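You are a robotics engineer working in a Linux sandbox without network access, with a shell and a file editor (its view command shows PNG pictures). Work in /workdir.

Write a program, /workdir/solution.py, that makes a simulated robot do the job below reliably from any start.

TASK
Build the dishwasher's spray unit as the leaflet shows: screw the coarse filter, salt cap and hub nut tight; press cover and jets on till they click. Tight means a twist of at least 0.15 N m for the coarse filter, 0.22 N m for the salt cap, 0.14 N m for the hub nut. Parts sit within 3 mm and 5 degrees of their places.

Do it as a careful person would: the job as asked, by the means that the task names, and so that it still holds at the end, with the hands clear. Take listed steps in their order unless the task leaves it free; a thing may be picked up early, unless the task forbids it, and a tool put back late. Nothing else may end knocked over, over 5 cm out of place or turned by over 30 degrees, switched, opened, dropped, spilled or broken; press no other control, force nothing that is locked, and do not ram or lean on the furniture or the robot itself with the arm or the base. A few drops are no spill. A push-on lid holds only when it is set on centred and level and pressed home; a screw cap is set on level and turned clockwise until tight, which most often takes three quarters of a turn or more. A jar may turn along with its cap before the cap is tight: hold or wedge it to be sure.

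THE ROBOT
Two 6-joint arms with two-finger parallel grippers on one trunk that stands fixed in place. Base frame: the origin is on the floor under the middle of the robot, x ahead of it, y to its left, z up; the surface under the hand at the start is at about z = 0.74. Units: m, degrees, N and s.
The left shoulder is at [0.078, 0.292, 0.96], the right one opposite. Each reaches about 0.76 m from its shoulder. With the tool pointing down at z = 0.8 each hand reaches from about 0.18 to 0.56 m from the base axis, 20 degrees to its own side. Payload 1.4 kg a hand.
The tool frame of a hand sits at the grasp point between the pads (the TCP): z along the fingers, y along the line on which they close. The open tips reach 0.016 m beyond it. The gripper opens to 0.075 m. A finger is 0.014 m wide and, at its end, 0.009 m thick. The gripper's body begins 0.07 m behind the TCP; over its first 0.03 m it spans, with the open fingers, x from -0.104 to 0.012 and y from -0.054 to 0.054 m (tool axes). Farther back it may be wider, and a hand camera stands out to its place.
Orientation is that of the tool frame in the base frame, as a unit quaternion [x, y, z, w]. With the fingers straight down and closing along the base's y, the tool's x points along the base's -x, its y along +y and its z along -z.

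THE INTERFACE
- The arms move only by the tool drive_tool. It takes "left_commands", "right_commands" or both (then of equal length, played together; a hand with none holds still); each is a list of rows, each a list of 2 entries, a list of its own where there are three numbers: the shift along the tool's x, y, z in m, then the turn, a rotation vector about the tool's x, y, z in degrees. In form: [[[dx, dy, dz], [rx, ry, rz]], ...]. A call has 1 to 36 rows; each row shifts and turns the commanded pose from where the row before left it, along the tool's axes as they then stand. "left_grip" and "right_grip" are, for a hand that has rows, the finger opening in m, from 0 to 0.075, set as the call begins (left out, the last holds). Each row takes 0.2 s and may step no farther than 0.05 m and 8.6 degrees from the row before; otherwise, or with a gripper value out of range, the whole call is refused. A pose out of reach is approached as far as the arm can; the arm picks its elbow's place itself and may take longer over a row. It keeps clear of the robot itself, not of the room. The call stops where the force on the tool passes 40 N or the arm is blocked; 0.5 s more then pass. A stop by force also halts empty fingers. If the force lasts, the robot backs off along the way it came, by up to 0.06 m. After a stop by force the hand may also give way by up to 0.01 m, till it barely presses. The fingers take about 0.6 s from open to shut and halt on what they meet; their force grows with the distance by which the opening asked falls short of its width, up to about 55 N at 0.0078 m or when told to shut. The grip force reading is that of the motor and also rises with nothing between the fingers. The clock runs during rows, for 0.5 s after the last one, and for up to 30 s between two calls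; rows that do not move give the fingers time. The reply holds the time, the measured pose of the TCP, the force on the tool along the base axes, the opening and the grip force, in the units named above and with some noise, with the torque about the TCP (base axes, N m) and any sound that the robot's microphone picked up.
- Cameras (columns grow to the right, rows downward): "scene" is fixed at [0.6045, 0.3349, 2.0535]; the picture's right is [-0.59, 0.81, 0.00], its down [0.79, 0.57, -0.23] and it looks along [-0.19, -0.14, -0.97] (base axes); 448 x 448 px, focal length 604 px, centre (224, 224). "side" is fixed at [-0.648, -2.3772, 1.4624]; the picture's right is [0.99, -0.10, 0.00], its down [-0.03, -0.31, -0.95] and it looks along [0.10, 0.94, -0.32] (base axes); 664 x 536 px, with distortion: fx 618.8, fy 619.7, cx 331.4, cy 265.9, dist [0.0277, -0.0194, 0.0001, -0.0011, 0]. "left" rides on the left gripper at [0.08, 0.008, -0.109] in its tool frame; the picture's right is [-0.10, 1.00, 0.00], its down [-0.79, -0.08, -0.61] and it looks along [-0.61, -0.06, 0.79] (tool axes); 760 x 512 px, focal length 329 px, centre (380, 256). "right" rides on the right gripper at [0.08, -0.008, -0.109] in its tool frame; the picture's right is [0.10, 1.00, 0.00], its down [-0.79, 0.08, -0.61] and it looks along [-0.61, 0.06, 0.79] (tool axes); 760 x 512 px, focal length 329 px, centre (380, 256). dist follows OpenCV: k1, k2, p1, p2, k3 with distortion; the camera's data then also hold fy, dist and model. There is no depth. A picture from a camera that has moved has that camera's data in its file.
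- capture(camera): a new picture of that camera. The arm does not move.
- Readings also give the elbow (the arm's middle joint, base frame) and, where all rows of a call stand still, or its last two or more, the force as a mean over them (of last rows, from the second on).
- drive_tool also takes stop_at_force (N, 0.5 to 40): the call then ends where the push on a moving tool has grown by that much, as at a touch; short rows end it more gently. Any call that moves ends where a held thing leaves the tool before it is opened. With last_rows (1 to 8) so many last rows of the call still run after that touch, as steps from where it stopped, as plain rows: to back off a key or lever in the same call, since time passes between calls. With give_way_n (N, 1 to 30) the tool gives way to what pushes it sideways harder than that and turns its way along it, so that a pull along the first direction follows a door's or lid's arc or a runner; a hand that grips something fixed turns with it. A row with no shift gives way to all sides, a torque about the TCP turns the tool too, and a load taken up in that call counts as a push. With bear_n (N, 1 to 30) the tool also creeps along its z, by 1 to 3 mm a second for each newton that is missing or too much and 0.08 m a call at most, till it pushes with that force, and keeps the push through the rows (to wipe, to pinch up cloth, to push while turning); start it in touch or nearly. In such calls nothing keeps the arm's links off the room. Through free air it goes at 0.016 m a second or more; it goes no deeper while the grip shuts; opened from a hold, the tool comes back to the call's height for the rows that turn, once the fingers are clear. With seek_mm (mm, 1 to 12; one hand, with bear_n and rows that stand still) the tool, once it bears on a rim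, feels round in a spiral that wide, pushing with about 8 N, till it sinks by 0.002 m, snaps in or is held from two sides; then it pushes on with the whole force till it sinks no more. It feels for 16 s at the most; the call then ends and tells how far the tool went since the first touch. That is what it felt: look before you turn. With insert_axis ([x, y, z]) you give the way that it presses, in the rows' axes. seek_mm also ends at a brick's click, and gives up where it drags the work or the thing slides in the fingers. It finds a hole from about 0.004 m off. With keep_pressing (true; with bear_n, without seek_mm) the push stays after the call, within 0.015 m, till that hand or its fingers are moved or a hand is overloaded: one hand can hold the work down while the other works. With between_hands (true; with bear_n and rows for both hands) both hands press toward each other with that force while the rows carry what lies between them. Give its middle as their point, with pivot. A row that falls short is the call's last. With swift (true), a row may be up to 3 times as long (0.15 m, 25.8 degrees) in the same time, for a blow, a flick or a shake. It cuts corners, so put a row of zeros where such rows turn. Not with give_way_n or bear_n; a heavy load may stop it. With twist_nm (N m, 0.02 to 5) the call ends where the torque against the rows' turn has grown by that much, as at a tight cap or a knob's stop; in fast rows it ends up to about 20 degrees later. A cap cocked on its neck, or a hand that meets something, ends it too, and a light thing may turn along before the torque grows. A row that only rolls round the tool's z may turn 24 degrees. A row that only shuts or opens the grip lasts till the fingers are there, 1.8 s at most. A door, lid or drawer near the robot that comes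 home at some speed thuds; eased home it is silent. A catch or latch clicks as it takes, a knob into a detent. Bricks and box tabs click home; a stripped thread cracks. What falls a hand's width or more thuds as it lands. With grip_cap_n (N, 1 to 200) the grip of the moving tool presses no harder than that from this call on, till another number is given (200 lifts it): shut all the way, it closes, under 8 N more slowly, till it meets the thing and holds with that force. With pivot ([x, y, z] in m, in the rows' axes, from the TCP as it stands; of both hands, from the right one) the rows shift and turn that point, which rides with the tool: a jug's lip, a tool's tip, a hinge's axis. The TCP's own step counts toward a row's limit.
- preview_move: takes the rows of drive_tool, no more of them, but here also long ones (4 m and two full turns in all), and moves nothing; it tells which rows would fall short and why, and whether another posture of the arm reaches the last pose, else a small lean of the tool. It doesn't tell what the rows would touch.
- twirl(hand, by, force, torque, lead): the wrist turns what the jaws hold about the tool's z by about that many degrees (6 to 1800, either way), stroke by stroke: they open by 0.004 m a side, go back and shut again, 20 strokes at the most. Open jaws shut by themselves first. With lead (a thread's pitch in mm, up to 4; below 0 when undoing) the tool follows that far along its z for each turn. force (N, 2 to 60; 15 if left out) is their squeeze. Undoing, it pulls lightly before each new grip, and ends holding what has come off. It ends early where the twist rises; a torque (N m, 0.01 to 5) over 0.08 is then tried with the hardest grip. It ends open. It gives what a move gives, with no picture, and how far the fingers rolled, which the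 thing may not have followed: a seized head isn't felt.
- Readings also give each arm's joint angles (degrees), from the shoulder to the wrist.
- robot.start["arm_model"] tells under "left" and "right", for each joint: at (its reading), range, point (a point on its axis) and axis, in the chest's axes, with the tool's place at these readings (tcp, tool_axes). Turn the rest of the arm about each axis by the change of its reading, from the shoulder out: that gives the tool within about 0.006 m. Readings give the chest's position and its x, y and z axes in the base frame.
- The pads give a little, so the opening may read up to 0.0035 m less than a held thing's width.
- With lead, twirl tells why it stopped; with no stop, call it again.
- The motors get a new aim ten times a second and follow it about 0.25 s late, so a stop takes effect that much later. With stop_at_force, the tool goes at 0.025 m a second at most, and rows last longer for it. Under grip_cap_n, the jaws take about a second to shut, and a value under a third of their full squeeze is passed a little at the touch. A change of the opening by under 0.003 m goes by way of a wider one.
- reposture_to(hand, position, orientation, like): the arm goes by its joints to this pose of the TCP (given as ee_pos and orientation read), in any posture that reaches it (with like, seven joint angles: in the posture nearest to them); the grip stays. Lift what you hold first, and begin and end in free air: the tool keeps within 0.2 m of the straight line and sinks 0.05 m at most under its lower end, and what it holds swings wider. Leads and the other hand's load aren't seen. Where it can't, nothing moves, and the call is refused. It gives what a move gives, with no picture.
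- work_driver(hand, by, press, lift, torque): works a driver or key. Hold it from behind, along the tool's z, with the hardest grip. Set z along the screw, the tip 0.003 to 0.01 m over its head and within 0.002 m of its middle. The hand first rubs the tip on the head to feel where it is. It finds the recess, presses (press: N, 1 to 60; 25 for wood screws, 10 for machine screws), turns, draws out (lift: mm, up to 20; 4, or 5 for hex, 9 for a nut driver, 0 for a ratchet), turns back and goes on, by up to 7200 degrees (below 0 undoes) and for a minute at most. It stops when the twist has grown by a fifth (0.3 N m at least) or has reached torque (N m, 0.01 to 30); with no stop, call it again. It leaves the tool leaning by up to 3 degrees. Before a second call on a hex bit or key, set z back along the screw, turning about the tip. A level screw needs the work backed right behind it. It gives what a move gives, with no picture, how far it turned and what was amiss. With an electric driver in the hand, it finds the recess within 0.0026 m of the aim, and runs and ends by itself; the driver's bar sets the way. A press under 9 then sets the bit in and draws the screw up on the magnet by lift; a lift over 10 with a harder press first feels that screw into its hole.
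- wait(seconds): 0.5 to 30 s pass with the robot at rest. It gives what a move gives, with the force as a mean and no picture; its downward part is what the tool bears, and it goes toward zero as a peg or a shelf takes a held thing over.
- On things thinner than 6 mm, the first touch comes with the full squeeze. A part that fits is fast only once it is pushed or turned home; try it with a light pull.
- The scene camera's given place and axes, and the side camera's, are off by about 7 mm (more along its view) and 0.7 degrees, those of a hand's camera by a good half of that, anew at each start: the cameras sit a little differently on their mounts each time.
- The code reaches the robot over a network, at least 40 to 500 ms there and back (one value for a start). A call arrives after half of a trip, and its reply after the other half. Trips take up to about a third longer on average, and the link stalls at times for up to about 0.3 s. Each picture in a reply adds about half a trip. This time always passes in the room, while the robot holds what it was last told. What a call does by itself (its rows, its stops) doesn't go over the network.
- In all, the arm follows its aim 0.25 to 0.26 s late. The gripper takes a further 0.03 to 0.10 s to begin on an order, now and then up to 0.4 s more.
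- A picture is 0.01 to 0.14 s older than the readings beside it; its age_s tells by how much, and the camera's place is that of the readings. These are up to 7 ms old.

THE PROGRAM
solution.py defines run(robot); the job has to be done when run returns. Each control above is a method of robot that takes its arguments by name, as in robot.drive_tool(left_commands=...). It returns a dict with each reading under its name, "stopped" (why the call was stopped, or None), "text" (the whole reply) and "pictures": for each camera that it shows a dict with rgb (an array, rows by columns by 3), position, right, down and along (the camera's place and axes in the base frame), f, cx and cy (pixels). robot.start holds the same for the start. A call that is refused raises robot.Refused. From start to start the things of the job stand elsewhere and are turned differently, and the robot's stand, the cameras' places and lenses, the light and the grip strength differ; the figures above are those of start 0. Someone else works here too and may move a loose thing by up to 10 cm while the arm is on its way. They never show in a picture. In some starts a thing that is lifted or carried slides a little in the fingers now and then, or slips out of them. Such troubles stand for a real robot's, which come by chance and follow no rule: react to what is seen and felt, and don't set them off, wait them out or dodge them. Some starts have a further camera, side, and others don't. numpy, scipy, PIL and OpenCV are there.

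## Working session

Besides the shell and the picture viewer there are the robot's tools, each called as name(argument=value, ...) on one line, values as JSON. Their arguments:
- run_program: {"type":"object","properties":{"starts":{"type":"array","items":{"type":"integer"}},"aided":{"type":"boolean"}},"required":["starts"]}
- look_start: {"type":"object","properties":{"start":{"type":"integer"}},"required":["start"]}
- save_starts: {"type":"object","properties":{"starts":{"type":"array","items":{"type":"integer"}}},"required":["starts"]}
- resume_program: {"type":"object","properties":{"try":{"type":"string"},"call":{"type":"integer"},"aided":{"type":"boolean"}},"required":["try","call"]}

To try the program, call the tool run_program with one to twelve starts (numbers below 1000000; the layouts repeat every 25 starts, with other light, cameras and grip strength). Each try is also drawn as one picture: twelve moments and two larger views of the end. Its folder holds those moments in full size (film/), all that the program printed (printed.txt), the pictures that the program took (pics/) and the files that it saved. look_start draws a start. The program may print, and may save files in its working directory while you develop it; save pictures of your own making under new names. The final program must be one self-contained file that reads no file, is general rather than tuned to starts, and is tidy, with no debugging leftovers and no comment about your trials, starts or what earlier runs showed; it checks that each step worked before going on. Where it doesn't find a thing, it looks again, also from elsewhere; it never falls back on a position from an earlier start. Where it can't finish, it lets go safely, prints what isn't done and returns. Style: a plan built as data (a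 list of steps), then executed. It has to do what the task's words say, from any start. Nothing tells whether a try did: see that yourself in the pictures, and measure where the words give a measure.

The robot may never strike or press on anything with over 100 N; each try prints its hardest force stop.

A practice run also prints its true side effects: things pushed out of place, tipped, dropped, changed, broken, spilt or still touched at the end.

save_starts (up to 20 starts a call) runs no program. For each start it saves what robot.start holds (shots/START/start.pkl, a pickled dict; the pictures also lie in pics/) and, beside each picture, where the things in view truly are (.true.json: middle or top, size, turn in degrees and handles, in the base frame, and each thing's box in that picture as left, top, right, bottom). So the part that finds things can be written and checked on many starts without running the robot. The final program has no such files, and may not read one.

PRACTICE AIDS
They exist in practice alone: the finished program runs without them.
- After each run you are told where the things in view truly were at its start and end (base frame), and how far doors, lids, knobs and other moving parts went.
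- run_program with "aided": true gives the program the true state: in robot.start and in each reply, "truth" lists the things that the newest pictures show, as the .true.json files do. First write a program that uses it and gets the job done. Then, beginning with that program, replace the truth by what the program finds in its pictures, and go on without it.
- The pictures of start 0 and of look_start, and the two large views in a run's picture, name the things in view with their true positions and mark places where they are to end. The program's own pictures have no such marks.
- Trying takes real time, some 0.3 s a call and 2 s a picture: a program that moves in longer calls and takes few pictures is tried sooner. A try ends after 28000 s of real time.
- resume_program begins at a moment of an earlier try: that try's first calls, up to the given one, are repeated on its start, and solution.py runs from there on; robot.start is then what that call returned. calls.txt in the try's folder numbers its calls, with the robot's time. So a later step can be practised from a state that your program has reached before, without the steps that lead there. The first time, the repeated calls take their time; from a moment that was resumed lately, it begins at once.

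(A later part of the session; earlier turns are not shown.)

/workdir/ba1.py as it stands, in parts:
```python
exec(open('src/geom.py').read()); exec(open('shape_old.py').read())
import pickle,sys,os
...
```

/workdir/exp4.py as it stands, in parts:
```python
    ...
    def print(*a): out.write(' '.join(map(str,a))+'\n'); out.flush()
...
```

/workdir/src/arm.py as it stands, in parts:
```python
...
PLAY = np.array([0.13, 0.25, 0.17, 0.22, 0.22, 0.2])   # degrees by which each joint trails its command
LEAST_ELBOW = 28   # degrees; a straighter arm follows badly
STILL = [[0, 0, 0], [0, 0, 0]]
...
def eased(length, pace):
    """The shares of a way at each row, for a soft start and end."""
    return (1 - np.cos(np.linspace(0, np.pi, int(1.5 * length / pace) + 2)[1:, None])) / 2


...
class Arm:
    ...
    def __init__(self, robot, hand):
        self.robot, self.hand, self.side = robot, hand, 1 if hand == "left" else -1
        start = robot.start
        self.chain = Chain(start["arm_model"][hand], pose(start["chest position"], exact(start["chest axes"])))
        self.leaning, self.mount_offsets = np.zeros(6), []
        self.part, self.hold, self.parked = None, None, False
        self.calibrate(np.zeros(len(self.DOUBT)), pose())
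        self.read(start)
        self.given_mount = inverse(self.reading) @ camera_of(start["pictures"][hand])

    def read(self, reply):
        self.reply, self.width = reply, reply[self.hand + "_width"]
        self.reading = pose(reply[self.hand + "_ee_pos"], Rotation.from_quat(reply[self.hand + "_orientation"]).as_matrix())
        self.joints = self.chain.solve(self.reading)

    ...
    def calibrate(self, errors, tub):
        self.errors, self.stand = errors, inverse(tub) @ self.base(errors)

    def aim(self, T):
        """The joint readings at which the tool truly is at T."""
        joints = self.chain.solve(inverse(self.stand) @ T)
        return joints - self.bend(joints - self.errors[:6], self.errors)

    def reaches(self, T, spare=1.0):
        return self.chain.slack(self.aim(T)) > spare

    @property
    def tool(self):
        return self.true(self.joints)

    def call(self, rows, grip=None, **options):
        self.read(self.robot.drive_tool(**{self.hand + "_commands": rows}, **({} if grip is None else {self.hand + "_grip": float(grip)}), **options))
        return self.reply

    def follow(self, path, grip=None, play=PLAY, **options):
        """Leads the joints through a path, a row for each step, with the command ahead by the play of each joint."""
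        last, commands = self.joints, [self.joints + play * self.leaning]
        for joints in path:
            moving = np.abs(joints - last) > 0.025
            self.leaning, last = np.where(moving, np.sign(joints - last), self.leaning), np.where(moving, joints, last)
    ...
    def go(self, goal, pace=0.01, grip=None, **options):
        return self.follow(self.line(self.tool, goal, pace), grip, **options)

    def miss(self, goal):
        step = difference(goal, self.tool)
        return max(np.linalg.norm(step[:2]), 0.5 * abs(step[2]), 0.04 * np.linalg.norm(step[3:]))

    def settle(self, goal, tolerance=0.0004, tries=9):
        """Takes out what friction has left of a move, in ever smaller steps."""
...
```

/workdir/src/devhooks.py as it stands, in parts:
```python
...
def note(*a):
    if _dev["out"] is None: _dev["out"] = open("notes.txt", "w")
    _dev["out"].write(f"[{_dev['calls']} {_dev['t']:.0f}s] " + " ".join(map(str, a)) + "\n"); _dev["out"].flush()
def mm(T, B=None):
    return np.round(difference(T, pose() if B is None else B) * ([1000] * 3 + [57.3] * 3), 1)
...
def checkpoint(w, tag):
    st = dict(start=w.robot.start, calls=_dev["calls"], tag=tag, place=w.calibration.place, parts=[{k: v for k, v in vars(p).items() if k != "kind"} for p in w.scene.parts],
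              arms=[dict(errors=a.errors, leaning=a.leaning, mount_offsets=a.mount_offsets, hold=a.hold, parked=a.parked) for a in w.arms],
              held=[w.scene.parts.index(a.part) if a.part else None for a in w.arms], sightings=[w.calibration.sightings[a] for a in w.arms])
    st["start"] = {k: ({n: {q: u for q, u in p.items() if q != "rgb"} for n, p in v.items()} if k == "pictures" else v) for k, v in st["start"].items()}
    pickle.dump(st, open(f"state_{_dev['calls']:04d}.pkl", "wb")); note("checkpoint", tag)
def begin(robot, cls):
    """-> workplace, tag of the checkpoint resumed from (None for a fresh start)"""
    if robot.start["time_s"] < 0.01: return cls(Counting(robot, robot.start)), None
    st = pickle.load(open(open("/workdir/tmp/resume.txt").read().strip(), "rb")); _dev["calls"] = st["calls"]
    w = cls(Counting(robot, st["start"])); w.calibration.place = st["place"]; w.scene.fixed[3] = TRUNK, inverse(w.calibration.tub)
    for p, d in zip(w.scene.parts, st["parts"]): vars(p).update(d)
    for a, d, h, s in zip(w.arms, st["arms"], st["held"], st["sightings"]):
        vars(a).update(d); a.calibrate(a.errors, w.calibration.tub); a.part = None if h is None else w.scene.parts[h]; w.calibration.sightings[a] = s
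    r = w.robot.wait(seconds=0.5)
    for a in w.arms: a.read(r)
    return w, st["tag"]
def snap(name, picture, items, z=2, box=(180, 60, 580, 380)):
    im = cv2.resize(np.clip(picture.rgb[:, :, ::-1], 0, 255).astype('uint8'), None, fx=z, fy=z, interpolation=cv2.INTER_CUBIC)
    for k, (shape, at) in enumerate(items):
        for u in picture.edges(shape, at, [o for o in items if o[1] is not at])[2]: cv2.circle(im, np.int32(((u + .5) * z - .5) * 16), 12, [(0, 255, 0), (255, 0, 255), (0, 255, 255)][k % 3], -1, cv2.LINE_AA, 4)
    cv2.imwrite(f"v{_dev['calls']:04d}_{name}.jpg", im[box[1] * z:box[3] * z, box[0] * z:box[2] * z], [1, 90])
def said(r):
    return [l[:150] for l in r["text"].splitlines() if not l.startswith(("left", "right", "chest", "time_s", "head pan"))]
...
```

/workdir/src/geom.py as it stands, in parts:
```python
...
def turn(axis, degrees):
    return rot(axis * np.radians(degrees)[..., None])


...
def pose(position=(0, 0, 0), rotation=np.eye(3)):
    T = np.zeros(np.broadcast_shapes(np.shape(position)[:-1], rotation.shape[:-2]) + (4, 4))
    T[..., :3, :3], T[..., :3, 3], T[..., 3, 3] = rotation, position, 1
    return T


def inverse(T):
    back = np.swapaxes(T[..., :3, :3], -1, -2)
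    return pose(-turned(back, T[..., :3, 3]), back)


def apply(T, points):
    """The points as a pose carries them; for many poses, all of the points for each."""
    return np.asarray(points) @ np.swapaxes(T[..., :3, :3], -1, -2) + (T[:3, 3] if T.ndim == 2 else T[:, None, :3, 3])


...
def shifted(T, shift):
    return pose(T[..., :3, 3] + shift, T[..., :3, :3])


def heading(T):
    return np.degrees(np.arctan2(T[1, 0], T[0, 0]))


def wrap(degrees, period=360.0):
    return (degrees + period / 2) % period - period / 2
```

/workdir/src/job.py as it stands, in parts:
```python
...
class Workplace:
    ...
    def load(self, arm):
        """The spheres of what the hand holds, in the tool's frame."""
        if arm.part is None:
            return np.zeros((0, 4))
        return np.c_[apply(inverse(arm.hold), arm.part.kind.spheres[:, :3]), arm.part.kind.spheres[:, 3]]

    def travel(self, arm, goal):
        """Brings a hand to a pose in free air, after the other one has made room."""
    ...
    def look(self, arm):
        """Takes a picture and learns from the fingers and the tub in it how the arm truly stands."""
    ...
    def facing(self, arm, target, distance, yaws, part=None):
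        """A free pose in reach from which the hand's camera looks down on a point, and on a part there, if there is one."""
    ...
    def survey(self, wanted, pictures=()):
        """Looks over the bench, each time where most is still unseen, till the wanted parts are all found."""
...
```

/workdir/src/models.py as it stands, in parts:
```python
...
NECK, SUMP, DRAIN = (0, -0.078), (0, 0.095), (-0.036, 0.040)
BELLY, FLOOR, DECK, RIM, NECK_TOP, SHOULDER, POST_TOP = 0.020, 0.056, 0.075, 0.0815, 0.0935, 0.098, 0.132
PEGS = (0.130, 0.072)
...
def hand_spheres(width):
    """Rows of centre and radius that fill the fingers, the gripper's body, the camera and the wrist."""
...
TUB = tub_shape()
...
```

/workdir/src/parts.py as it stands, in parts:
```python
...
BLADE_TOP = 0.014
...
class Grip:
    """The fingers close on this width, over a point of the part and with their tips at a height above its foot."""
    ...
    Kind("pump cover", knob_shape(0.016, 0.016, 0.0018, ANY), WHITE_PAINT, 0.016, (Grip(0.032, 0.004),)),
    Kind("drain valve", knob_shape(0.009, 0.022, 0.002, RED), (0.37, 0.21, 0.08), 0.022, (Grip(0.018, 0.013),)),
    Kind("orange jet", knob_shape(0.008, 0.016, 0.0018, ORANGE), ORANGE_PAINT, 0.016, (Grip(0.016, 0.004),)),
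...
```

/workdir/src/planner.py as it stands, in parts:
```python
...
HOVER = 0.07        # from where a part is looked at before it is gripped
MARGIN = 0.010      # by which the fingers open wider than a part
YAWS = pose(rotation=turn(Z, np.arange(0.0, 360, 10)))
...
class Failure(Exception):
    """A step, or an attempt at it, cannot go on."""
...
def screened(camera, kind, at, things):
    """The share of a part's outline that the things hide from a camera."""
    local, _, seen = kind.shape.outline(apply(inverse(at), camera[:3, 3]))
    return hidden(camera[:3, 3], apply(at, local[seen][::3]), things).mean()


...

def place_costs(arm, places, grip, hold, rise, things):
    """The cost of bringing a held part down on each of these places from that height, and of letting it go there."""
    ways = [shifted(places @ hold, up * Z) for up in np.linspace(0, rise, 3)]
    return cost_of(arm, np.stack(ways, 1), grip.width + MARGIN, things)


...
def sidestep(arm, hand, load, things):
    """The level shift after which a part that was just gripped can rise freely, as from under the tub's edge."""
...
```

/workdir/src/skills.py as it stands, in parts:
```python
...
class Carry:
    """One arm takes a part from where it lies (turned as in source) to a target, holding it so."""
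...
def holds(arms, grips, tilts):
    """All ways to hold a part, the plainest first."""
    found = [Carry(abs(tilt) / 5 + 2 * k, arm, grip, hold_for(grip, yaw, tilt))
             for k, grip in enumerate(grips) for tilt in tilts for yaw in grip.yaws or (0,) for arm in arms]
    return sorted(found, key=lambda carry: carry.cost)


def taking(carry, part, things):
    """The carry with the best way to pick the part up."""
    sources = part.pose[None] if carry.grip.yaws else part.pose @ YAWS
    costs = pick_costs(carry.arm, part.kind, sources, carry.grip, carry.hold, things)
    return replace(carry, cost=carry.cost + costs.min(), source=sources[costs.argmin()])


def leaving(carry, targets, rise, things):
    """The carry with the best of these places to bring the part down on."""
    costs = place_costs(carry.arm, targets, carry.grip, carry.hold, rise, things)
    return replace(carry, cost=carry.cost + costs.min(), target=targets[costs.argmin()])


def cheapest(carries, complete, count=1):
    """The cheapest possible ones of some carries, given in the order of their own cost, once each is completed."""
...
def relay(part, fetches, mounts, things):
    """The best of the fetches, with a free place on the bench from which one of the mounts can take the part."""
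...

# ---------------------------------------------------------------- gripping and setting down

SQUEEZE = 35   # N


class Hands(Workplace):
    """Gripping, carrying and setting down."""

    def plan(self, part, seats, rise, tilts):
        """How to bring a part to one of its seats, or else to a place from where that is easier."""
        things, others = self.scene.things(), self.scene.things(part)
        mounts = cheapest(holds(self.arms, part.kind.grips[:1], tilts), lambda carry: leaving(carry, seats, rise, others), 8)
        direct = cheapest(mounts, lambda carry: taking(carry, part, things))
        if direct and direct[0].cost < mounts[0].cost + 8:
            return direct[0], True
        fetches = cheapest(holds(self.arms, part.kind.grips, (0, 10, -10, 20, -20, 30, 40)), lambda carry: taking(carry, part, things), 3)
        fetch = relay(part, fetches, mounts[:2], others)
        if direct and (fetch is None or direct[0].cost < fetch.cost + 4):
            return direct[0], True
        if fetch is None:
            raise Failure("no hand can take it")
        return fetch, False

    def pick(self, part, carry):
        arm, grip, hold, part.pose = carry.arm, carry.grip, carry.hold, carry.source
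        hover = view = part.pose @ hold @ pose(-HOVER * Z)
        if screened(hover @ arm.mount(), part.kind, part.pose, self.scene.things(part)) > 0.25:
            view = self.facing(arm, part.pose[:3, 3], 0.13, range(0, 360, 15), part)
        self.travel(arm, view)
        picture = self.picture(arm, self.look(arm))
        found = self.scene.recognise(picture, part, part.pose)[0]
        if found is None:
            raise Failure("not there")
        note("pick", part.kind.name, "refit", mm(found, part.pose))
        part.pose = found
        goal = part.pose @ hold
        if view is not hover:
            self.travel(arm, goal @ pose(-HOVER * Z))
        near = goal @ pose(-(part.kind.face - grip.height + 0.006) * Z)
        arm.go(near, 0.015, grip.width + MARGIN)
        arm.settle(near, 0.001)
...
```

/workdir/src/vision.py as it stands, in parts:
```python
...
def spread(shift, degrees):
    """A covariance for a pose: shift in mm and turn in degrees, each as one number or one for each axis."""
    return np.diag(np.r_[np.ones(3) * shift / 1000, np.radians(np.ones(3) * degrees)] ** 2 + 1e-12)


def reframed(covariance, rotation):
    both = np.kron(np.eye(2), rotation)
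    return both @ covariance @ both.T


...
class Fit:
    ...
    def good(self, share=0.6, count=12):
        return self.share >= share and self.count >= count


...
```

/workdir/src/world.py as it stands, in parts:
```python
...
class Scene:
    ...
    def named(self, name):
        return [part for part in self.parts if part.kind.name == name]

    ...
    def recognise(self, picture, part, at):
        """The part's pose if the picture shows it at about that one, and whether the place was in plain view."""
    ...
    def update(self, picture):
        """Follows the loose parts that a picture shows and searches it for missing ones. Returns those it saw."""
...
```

```bash
cd /workdir && python3 - <<'EOF'
s=open('src/arm.py').read()
s=s.replace('''        self.part, self.hold, self.parked = None, None, False
''','''        self.part, self.hold, self.parked, self.sounds = None, None, False, []
''')
s=s.replace('''        self.reply, self.width = reply, reply[self.hand + "_width"]
''','''        self.reply, self.width, self.force = reply, reply[self.hand + "_width"], reply[self.hand + "_wrist_force"]
        self.sounds += re.findall(r"snap|click|pop|crack|thud", str(reply.get("heard")))
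''')
s=s.replace('''    def call(self, rows''','''    @property
    def held(self):
        """Where the part in the hand is."""
        return self.tool @ inverse(self.hold)

    def call(self, rows''')
s=s.replace('''    def miss(self, goal):''','''    def push(self, depth, force):
        """Goes down by about that much, or till it pushes with that force. Returns whether it met it."""
        stopped = self.go(shifted(self.tool, -(depth + force / (0.8 * STIFFNESS)) * Z), 0.004, stop_at_force=force)
        self.relax()
        return bool(stopped)

    def relax(self):
        """Takes the weight off whatever the tool bears on."""
        for _ in range(4):
            if self.force[2] > 3:
                self.go(shifted(self.tool, 0.8 * self.force[2] / STIFFNESS * Z))

    def miss(self, goal):''')
s=s.replace("LEAST_ELBOW =","STIFFNESS = 620    # N for each metre by which the command lies below what the tool touches\nLEAST_ELBOW =")
open('src/arm.py','w').write(s)
s=open('src/geom.py').read()
s="import re\n"+s
open('src/geom.py','w').write(s)
s=open('src/planner.py').read()
s=s.replace('''def place_costs(arm, places, grip, hold, rise, things):
    """The cost of bringing a held part down on each of these places from that height, and of letting it go there."""
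    ways = [shifted(places @ hold, up * Z) for up in np.linspace(0, rise, 3)]
''','''def place_costs(arm, places, grip, hold, rise, things, swing=0):
    """The cost of bringing a held part down on each of these places from that height, turning it and letting it go."""
    ways = [shifted(places @ hold, up * Z) for up in np.linspace(0, rise, 3)]
    ways += [places @ pose(rotation=turn(Z, -angle)) @ hold for angle in range(30, swing + 1, 30)]
''')
open('src/planner.py','w').write(s)
s=open('src/parts.py').read()
s=s.replace("Grip(0.018, 0.013)","Grip(0.018, 0.014)")
open('src/parts.py','w').write(s)

s=open('src/skills.py').read()
s=s[:s.index("# ---------------------------------------------------------------- gripping and setting down")]
s=s.replace("def leaving(carry, targets, rise, things):","def leaving(carry, targets, rise, things, swing):").replace("carry.hold, rise, things)\n    return replace","carry.hold, rise, things, swing)\n    return replace")
s+='''# ---------------------------------------------------------------- gripping and setting down

SQUEEZE = 35   # N


class Hands(Workplace):
    """Gripping, carrying and setting down."""

    def locate(self, arm, part, hover):
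        """Looks at a loose part from near by, and leaves the hand over it."""
        view = hover
        if screened(hover @ arm.mount(), part.kind, part.pose, self.scene.things(part)) > 0.25:
            view = self.facing(arm, part.pose[:3, 3], 0.13, range(0, 360, 15), part)
        self.travel(arm, hover if view is None else view)
        picture = self.picture(arm, self.look(arm))
        found = self.scene.recognise(picture, part, part.pose)[0]
        if found is None or np.linalg.norm(found[:3, 3] - part.pose[:3, 3]) > 0.008:
            part.pose = found
            self.scene.update(picture)
            raise Failure("it is not where it was")
        note("located", part.kind.name, mm(found, part.pose))
        part.pose = found
        if view is not hover:
            self.travel(arm, hover)

    def pick(self, part, carry):
        arm, grip, hold, part.pose = carry.arm, carry.grip, carry.hold, carry.source
        self.locate(arm, part, part.pose @ hold @ pose(-HOVER * Z))
        goal = part.pose @ hold
        near = goal @ pose(-(part.kind.face - grip.height + 0.006) * Z)
        arm.go(near, 0.015, grip.width + MARGIN, stop_at_force=15)
        arm.settle(near, 0.001)
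        stopped = arm.go(goal, 0.005, stop_at_force=10)
        if arm.miss(goal) > 0.003 and stopped:
            raise Failure("the fingers met something beside it")
        arm.settle(goal, 0.0006)
        note("down", stopped, mm(arm.tool, goal))
        arm.call([STILL], 0, grip_cap_n=SQUEEZE)
        note("shut", arm.width, arm.reply[arm.hand + "_gripper_force"])
        if not -0.005 < arm.width - grip.width < 0.002:
            arm.call([STILL], grip.width + MARGIN)
            raise Failure("the fingers did not close on it")
        off = apply(inverse(arm.tool), apply(part.pose, (*grip.xy, grip.height)))[1]
        arm.part, arm.hold, arm.grip = part, inverse(part.pose) @ arm.tool @ pose(off * Y), grip
        part.last, part.pose, part.loose = part.pose, None, False
        shift = sidestep(arm, hand_spheres(arm.width), self.load(arm), self.scene.things())
        if shift.any():
            arm.go(shifted(arm.tool, shift + 0.003 * Z), 0.006, stop_at_force=12)
        arm.go(shifted(arm.tool, 0.03 * Z), 0.008)
        note("lifted", arm.width, shift, said(arm.reply))
        self.check_grip(arm)

    def check_grip(self, arm):
        if abs(arm.width - arm.grip.width + 0.0015) > 0.004:
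            raise Failure("it slipped from the fingers")

    def check_hold(self, arm, picture):
        """Corrects where the part sits in the fingers."""
        kind = arm.part.kind
        doubt = reframed(spread((2, 0.6, 0.8), (0.5, 1, 1 * bool(kind.period))), arm.tool[:3, :3])
        fit = picture.fit(kind.shape, arm.held, doubt, reach=10)
        note("in hand %.2f %d" % (fit.share, fit.count), mm(inverse(arm.tool) @ fit.pose, inverse(arm.hold)))
        if fit.good(0.55):
            arm.hold = inverse(fit.pose) @ arm.tool
        return fit.good(0.55)

    def release(self, arm, back=0.05):
        """Opens the fingers and draws them back."""
        arm.relax()
        arm.call([STILL], arm.grip.width + MARGIN)
        arm.part = None
        arm.go(arm.tool @ pose(-0.02 * Z), 0.008)
        arm.go(shifted(arm.tool, (back - 0.02) * Z), 0.015)

    def lay_aside(self, arm, target):
        part = arm.part
        self.travel(arm, shifted(target, 0.03 * Z) @ arm.hold)
        self.check_grip(arm)
        self.check_hold(arm, self.picture(arm, self.look(arm)))
        arm.go(shifted(target, 0.008 * Z) @ arm.hold)
        arm.push(0.008, 6)
        note("aside", said(arm.reply), mm(arm.held, target))
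        part.pose, part.loose = pose(arm.held[:3, 3] * (1, 1, 0), turn(Z, heading(arm.held))), True
        self.release(arm)
'''
open('src/skills.py','w').write(s)
EOF
cat > src/mount.py <<'EOF'


# ---------------------------------------------------------------- the plan

@dataclass(frozen=True)
class Step:
    """A part goes on a base, at a point of it. The heights are those of the part's foot in the base's frame."""
    part: str
    action: str          # lay, press or screw
    xy: tuple
    clear: float         # above this nothing is in its way
    entry: float         # here it meets the close fit
    seat: float          # here it is home
    slack: float         # it is surely in the fit when it is no higher than this over its seat
    yaws: tuple = ()
    torque: float = 0.0
    base: str = "tub"


PLAN = [
    Step("drain valve", "lay", DRAIN, FLOOR, FLOOR, 0.041, 0.006),
    Step("pump cover", "press", DRAIN, 0.063, 0.063, 0.055, 0.006),
    Step("mesh plate", "lay", (0, 0.050), POST_TOP, SHOULDER, DECK, 0.0035, yaws=(-90,)),
    Step("fine filter", "lay", SUMP, 0.079, 0.079, 0.020, 0.012),
    Step("coarse filter", "screw", SUMP, 0.086, 0.086, 0.0455, 0.007, torque=0.15),
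    Step("salt seal", "lay", NECK, NECK_TOP, NECK_TOP, DECK, 0.008),
    Step("salt cap", "screw", NECK, NECK_TOP, NECK_TOP, 0.080, 0.011, torque=0.22),
    Step("bearing washer", "lay", (0, 0), POST_TOP, POST_TOP, SHOULDER, 0.010),
    Step("spray arm", "lay", (0, 0), POST_TOP, POST_TOP, 0.104, 0.008, yaws=(90, -90)),
    Step("hub nut", "screw", (0, 0), POST_TOP, POST_TOP, 0.122, 0.008, torque=0.14),
    *(Step(jet, "press", (end * peg, 0), 0.018, 0.018, BLADE_TOP, 0.003, base="spray arm")
      for jet, peg in zip(("orange jet", "white jet"), PEGS) for end in (1, -1))]


# ---------------------------------------------------------------- mounting

class Job(Hands):
    """Carries out the steps of the plan."""

    def base(self, step):
        """The shape and pose of what a step's part goes on."""
        part = None if step.base == "tub" else self.scene.named(step.base)[0]
        return (part.kind.shape, part.pose) if part else (TUB, pose())

    def seats(self, step):
        turns = pose(rotation=turn(Z, np.array(step.yaws, float))) if step.yaws else YAWS
        return self.base(step)[1] @ pose((*step.xy, step.seat)) @ turns

    def mounts(self, step, part):
        """The ways in which a hand can hold a part to mount it, the best first."""
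        swing = 0 if step.action != "screw" else 180 if part.kind.period else 60
        seats, others = self.seats(step), self.scene.things(part)
        return cheapest(holds(self.arms, part.kind.grips[:1], (0,) if swing else (0, 10, -10, 20)),
                        lambda carry: leaving(carry, shifted(seats, 0.003 * Z), step.clear - step.seat + 0.012, others, swing), 8)

    def choose(self, step, part):
        """How to bring a part to its seat, or else to a place from where that is easier. Also whether it is the former."""
        things, mounts = self.scene.things(), self.mounts(step, part)
        direct = cheapest(mounts, lambda carry: taking(carry, part, things))
        if direct and direct[0].cost < mounts[0].cost + 8:
            return direct[0], True
        fetches = cheapest(holds(self.arms, part.kind.grips, (0, 10, -10, 20, -20, 30, 40)), lambda carry: taking(carry, part, things), 3)
        fetch = relay(part, fetches, mounts[:2], self.scene.things(part))
        if direct and (fetch is None or direct[0].cost < fetch.cost + 4):
            return direct[0], True
        if fetch is None:
            raise Failure("no hand can take it")
        return fetch, False

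    def refit(self, picture, shape, at, others):
        """The pose of a base as this picture shows it."""
        doubt = spread(1, 0.2) if shape is TUB else spread(1.2, (0.2, 0.2, 2))
        fit = picture.fit(shape, at, doubt, [thing for thing in others if thing[0] is not shape], reach=4 if shape is TUB else 10)
        note("base %.2f %d" % (fit.share, fit.count), mm(fit.pose, at))
        return fit.pose if fit.good(0.7, 40) else at

    def present(self, arm, step, target):
        """Brings the held part to just over its fit, by what the camera shows of both. Returns its seat."""
        shape, base = self.base(step)
        seat = inverse(base) @ shifted(target, -0.003 * Z)
        self.travel(arm, shifted(base @ seat, (step.clear - step.seat + 0.012) * Z) @ arm.hold)
        self.check_grip(arm)
        picture = self.picture(arm, self.look(arm))
        self.check_hold(arm, picture)
        base = self.refit(picture, shape, base, self.scene.things() + [(arm.part.kind.shape, arm.held)])
        snap("over", picture, [(arm.part.kind.shape, arm.held), (shape, base)], 1, (130, 30, 630, 380))
        seat = base @ seat
        for height, tolerance in (step.clear, 0.002), (step.entry, 0.0004):
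            goal = shifted(seat, (height - step.seat + 0.0025) * Z) @ arm.hold
            arm.go(goal, 0.005, stop_at_force=8) if arm.miss(goal) > 0.002 else None
            arm.settle(goal, tolerance)
        note("presented", mm(arm.held, seat))
        return seat

    def lower(self, arm, step, seat):
        """Lowers the held part into its fit, and feels for the opening wherever it stays short."""
        def gap():
            return arm.held[2, 3] - seat[2, 3]
        sought = 0
        for force in 8, 12, 12, 12, 12, 12:
            before = gap()
            arm.push(max(before, 0), force)
            note("lowered", force, said(arm.reply), mm(arm.held, seat), arm.force)
            self.check_grip(arm)
            if gap() < (0.002 if step.action == "lay" else step.slack) or before - gap() < 0.001 and gap() < step.slack:
                return
            if before - gap() < 0.001:
                if sought == 2:
                    break
                sought += 1
                arm.call([STILL] * 3, bear_n=10, seek_mm=2 + 2 * sought, insert_axis=(-arm.tool[2, :3]).tolist())
                note("sought", said(arm.reply), mm(arm.held, seat), arm.force)
                arm.relax()
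        if gap() > step.slack:
            raise Failure("it does not go into its fit")

    def lay(self, arm, step, seat):
        pass

    def press(self, arm, step, seat):
        for force in 15, 20, 25, 30:
            if clicked(arm.sounds):
                return
            arm.push(0.004, force)
            note("pressed", force, said(arm.reply), mm(arm.held, seat), arm.force)
        if not clicked(arm.sounds):
            raise Failure("it does not click")

    def screw(self, arm, step, seat):
        if arm.part.kind.period:
            return self.screw_by_bar(arm, step, seat)
        checkpoint(self, "to screw")
        for _ in range(4):
            arm.read(self.robot.twirl(hand=arm.hand, by=360, force=20, torque=1.7 * step.torque, lead=3))
            note("twirled", said(arm.reply), mm(arm.held, seat), arm.force, arm.width, arm.joints)
            if arm.reply["stopped"]:
                return
        raise Failure("it does not get tight")

    def screw_by_bar(self, arm, step, seat):
        checkpoint(self, "to screw")
        total = 0
        for stroke in range(6):
            start = arm.tool
            arm.go(shifted(start, -0.006 * Z), 0.004)
            for k in range(9):
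                h = heading(arm.tool)
                arm.call([[[0, 0, 0], [0, 0, 4]]] * 5, twist_nm=0.25)
                total -= wrap(heading(arm.tool) - h)
                note("turned %.0f" % total, said(arm.reply), mm(arm.held, seat)[:3], arm.force, arm.reply[arm.hand + "_moment"])
                if arm.reply["stopped"] or arm.reply[arm.hand + "_moment"][2] > 0.3:
                    return
            self.check_grip(arm)
            end = arm.tool
            arm.go(shifted(end, 0.005 * Z), 0.004)
            arm.call([STILL], arm.grip.width + MARGIN)
            back = pose(np.r_[start[:2, 3], end[2, 3]], turn(Z, 180 + heading(end) - heading(start)) @ start[:3, :3])
            arm.go(shifted(end, 0.016 * Z), 0.008)
            arm.follow(np.vstack([arm.aim(shifted(back @ pose(rotation=turn(Z, a)), 0.016 * Z)) for a in 180 * (1 - eased(180, 8)[:, 0])]))
            arm.settle(shifted(back, 0.016 * Z), 0.001)
            arm.go(back, 0.005, stop_at_force=8)
            arm.settle(back, 0.0006)
            arm.call([STILL], 0)
            note("regripped", arm.width, mm(arm.held, seat))
            self.check_grip(arm)
        raise Failure("it does not get tight")

    def mount(self, step, carry):
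        arm, part = carry.arm, carry.arm.part
        seat = self.present(arm, step, carry.target)
        arm.sounds.clear()
        self.lower(arm, step, seat)
        getattr(self, step.action)(arm, step, seat)
        yaw = heading(arm.held if step.action == "screw" else seat)
        part.pose = pose(carry.target[:3, 3] - 0.003 * Z, turn(Z, yaw))
        self.release(arm)
        picture = self.picture(arm, self.look(arm))
        base = self.refit(picture, *self.base(step), self.scene.things())
        there = base @ inverse(self.base(step)[1]) @ part.pose
        fit = picture.fit(part.kind.shape, there, spread(2, (1, 1, 3 * bool(part.kind.period))), self.scene.things(part), reach=6)
        note("mounted %.2f %d" % (fit.share, fit.count), mm(fit.pose, there), arm.sounds)
        snap("done", picture, [(part.kind.shape, there), (self.base(step)[0], base)], 1, (130, 30, 630, 380))

    def recover(self):
        """Frees both hands after a mishap."""
        for arm in self.arms:
            arm.relax()
            if arm.part:
                part = arm.part
                if abs(arm.width - arm.grip.width + 0.0015) > 0.004:
                    part.pose, part.loose, arm.part = None, True, None
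                else:
                    arm.go(shifted(arm.tool, 0.06 * Z), 0.008)
                    carry = Carry(0, arm, arm.grip, arm.hold)
                    self.lay_aside(arm, relay(part, [carry], [carry], self.scene.things()).target)
            if arm.tool[2, 3] < 0.15:
                arm.go(arm.tool @ pose(-0.04 * Z), 0.01)

    def do(self, step):
        trouble = None
        for _ in range(5):
            try:
                parts = [part for part in self.scene.named(step.part) if part.loose]
                self.survey([part for part in self.scene.parts if part.loose])
                parts = [part for part in parts if part.pose is not None]
                if not parts:
                    raise Failure("it is nowhere to be seen")
                part = min(parts, key=lambda part: np.linalg.norm(part.pose[:3, 3] - self.seats(step)[0, :3, 3]))
                carry, direct = self.choose(step, part)
                note("=====", step.part, direct, "%.1f" % carry.cost, carry.arm.hand, mm(carry.source), mm(carry.target))
                self.pick(part, carry)
                if direct:
                    return self.mount(step, carry)
                self.lay_aside(carry.arm, carry.target)
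            except Failure as failure:
                trouble = failure
                note("FAILURE", failure)
                self.recover()
        raise Failure(f"{step.part}: {trouble}")


def clicked(sounds):
    """Whether the last thing heard of a catch was that it took."""
    return [sound for sound in sounds if sound in ("snap", "click", "pop")][-1:] in (["snap"], ["click"])
EOF
echo "geom shape models parts vision arm world planner job skills mount" > src/ORDER
sed -i 's/hold=a.hold, parked=a.parked/hold=a.hold, parked=a.parked, grip=vars(a.grip) if hasattr(a,"grip") else None/; s/vars(a).update(d); a.calibrate/vars(a).update(d); a.grip = d.get("grip") and Grip(**d["grip"]); a.calibrate/' src/devhooks.py
cat > exp10.py <<'EOF'
def run(robot):
    w,tag=begin(robot,Job)
    try:
        if tag is None: w.survey(w.scene.parts,w.calibrate()); checkpoint(w,0)
        for k,step in enumerate(PLAN):
            if k<(tag or 0): continue
            w.do(step); checkpoint(w,k+1)
        print('all done')
    except Failure as f: print('gave up',f)
EOF
./mk.sh exp10.py
```

```text
(no output)
```

run_program(starts=[2,7])

```text
start 2: the program ran to its end; ended at 1190 s after 495 calls; force stops 0; side effects: none; picture: runs/025_start2/film.png
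truly, at the start (base frame, m): drain valve middle [0.325, -0.035, 0.751], turned 83.0 degrees; mesh plate middle [0.348, 0.451, 0.749], turned -80.0 degrees; fine filter middle [0.469, 0.171, 0.773], turned -165.0 degrees; salt seal middle [0.415, -0.057, 0.756], turned -106.0 degrees; bearing washer middle [0.394, -0.128, 0.757], turned -106.0 degrees; spray arm middle [0.525, 0.412, 0.749], turned 79.0 degrees; pump cover middle [0.319, 0.061, 0.748], turned 5.0 degrees; coarse filter middle [0.532, -0.132, 0.768], turned 3.0 degrees; salt cap middle [0.533, -0.016, 0.75], turned 79.0 degrees; hub nut middle [0.315, -0.161, 0.749], turned 168.0 degrees; orange jet middle [0.521, 0.075, 0.748], turned -19.0 degrees; white jet middle [0.417, -0.182, 0.746], turned -5.0 degrees; white jet middle [0.242, -0.15, 0.746], turned 67.0 degrees; crumb catcher middle [0.26, -0.225, 0.765], turned -90.0 degrees; trap body middle [0.368, -0.275, 0.779], turned 80.0 degrees; washer rest middle [0.406, -0.087, 0.747], turned -106.0 degrees
truly, at the end (base frame, m): mesh plate middle [0.31, 0.235, 0.824], turned -90.0 degrees; fine filter middle [0.31, 0.28, 0.793], turned -146.0 degrees; salt seal middle [0.415, -0.057, 0.756], turned -106.0 degrees; bearing washer middle [0.394, -0.128, 0.757], turned -106.0 degrees; spray arm middle [0.525, 0.412, 0.749], turned 79.0 degrees; coarse filter middle [0.508, -0.165, 0.766], turned -17.0 degrees; salt cap middle [0.533, -0.016, 0.75], turned 79.0 degrees; hub nut middle [0.315, -0.161, 0.749], turned 168.0 degrees; orange jet middle [0.521, 0.075, 0.748], turned -19.0 degrees; white jet middle [0.417, -0.182, 0.746], turned -5.0 degrees; white jet middle [0.242, -0.15, 0.746], turned 67.0 degrees; washer rest middle [0.406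, -0.087, 0.747], turned -106.0 degrees; crumb catcher middle [0.26, -0.225, 0.765], turned -90.0 degrees; trap bottom middle [0.26, -0.315, 0.768], turned -78.0 degrees; trap body middle [0.368, -0.275, 0.779], turned 80.0 degrees; cone washer middle [0.485, -0.375, 0.752], turned -90.0 degrees
gave up coarse filter: it is nowhere to be seen

start 7: the program ran to its end; ended at 1343 s after 697 calls; force stops 0; side effects: none; picture: runs/025_start7/film.png
truly, at the start (base frame, m): drain valve middle [0.546, -0.075, 0.751], turned -20.0 degrees; mesh plate middle [0.389, 0.328, 0.749], turned -102.0 degrees; fine filter middle [0.629, -0.019, 0.773], turned 4.0 degrees; salt seal middle [0.48, -0.118, 0.756], turned -90.0 degrees; bearing washer middle [0.48, -0.192, 0.757], turned -90.0 degrees; spray arm middle [0.581, 0.282, 0.749], turned -100.0 degrees; pump cover middle [0.542, 0.005, 0.748], turned 175.0 degrees; coarse filter middle [0.332, -0.112, 0.768], turned 176.0 degrees; salt cap middle [0.583, -0.271, 0.75], turned -34.0 degrees; hub nut middle [0.314, -0.195, 0.749], turned 26.0 degrees; orange jet middle [0.377, -0.171, 0.748], turned -4.0 degrees; orange jet middle [0.554, -0.133, 0.748], turned -116.0 degrees; white jet middle [0.648, -0.128, 0.746], turned -159.0 degrees; white jet middle [0.415, -0.06, 0.746], turned -141.0 degrees; crumb catcher middle [0.36, -0.325, 0.765], turned -90.0 degrees; washer rest middle [0.48, -0.15, 0.747], turned -90.0 degrees
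truly, at the end (base frame, m): drain valve middle [0.374, 0.125, 0.792], turned -9.0 degrees; mesh plate middle [0.41, 0.135, 0.824], turned -90.0 degrees; fine filter middle [0.411, 0.18, 0.793], turned 13.0 degrees; salt seal middle [0.409, 0.007, 0.817], turned 130.0 degrees; bearing washer middle [0.41, 0.085, 0.841], turned -70.0 degrees; spray arm middle [0.41, 0.085, 0.853], turned -73.0 degrees; pump cover middle [0.374, 0.125, 0.803], turned -144.0 degrees; coarse filter middle [0.41, 0.18, 0.814], turned 151.0 degrees; salt cap middle [0.41, 0.007, 0.834], turned 146.0 degrees; hub nut middle [0.41, 0.085, 0.88], turned -27.0 degrees; orange jet middle [0.377, -0.171, 0.748], turned -4.0 degrees; orange jet middle [0.369, 0.324, 0.748], turned -146.0 degrees; white jet middle [0.648, -0.128, 0.746], turned -159.0 degrees; white jet middle [0.415, -0.06, 0.746], turned -141.0 degrees; trap bottom middle [0.36, -0.415, 0.768], turned -78.0 degrees; crumb catcher middle [0.36, -0.325, 0.765], turned -90.0 degrees
gave up orange jet: it does not click
```

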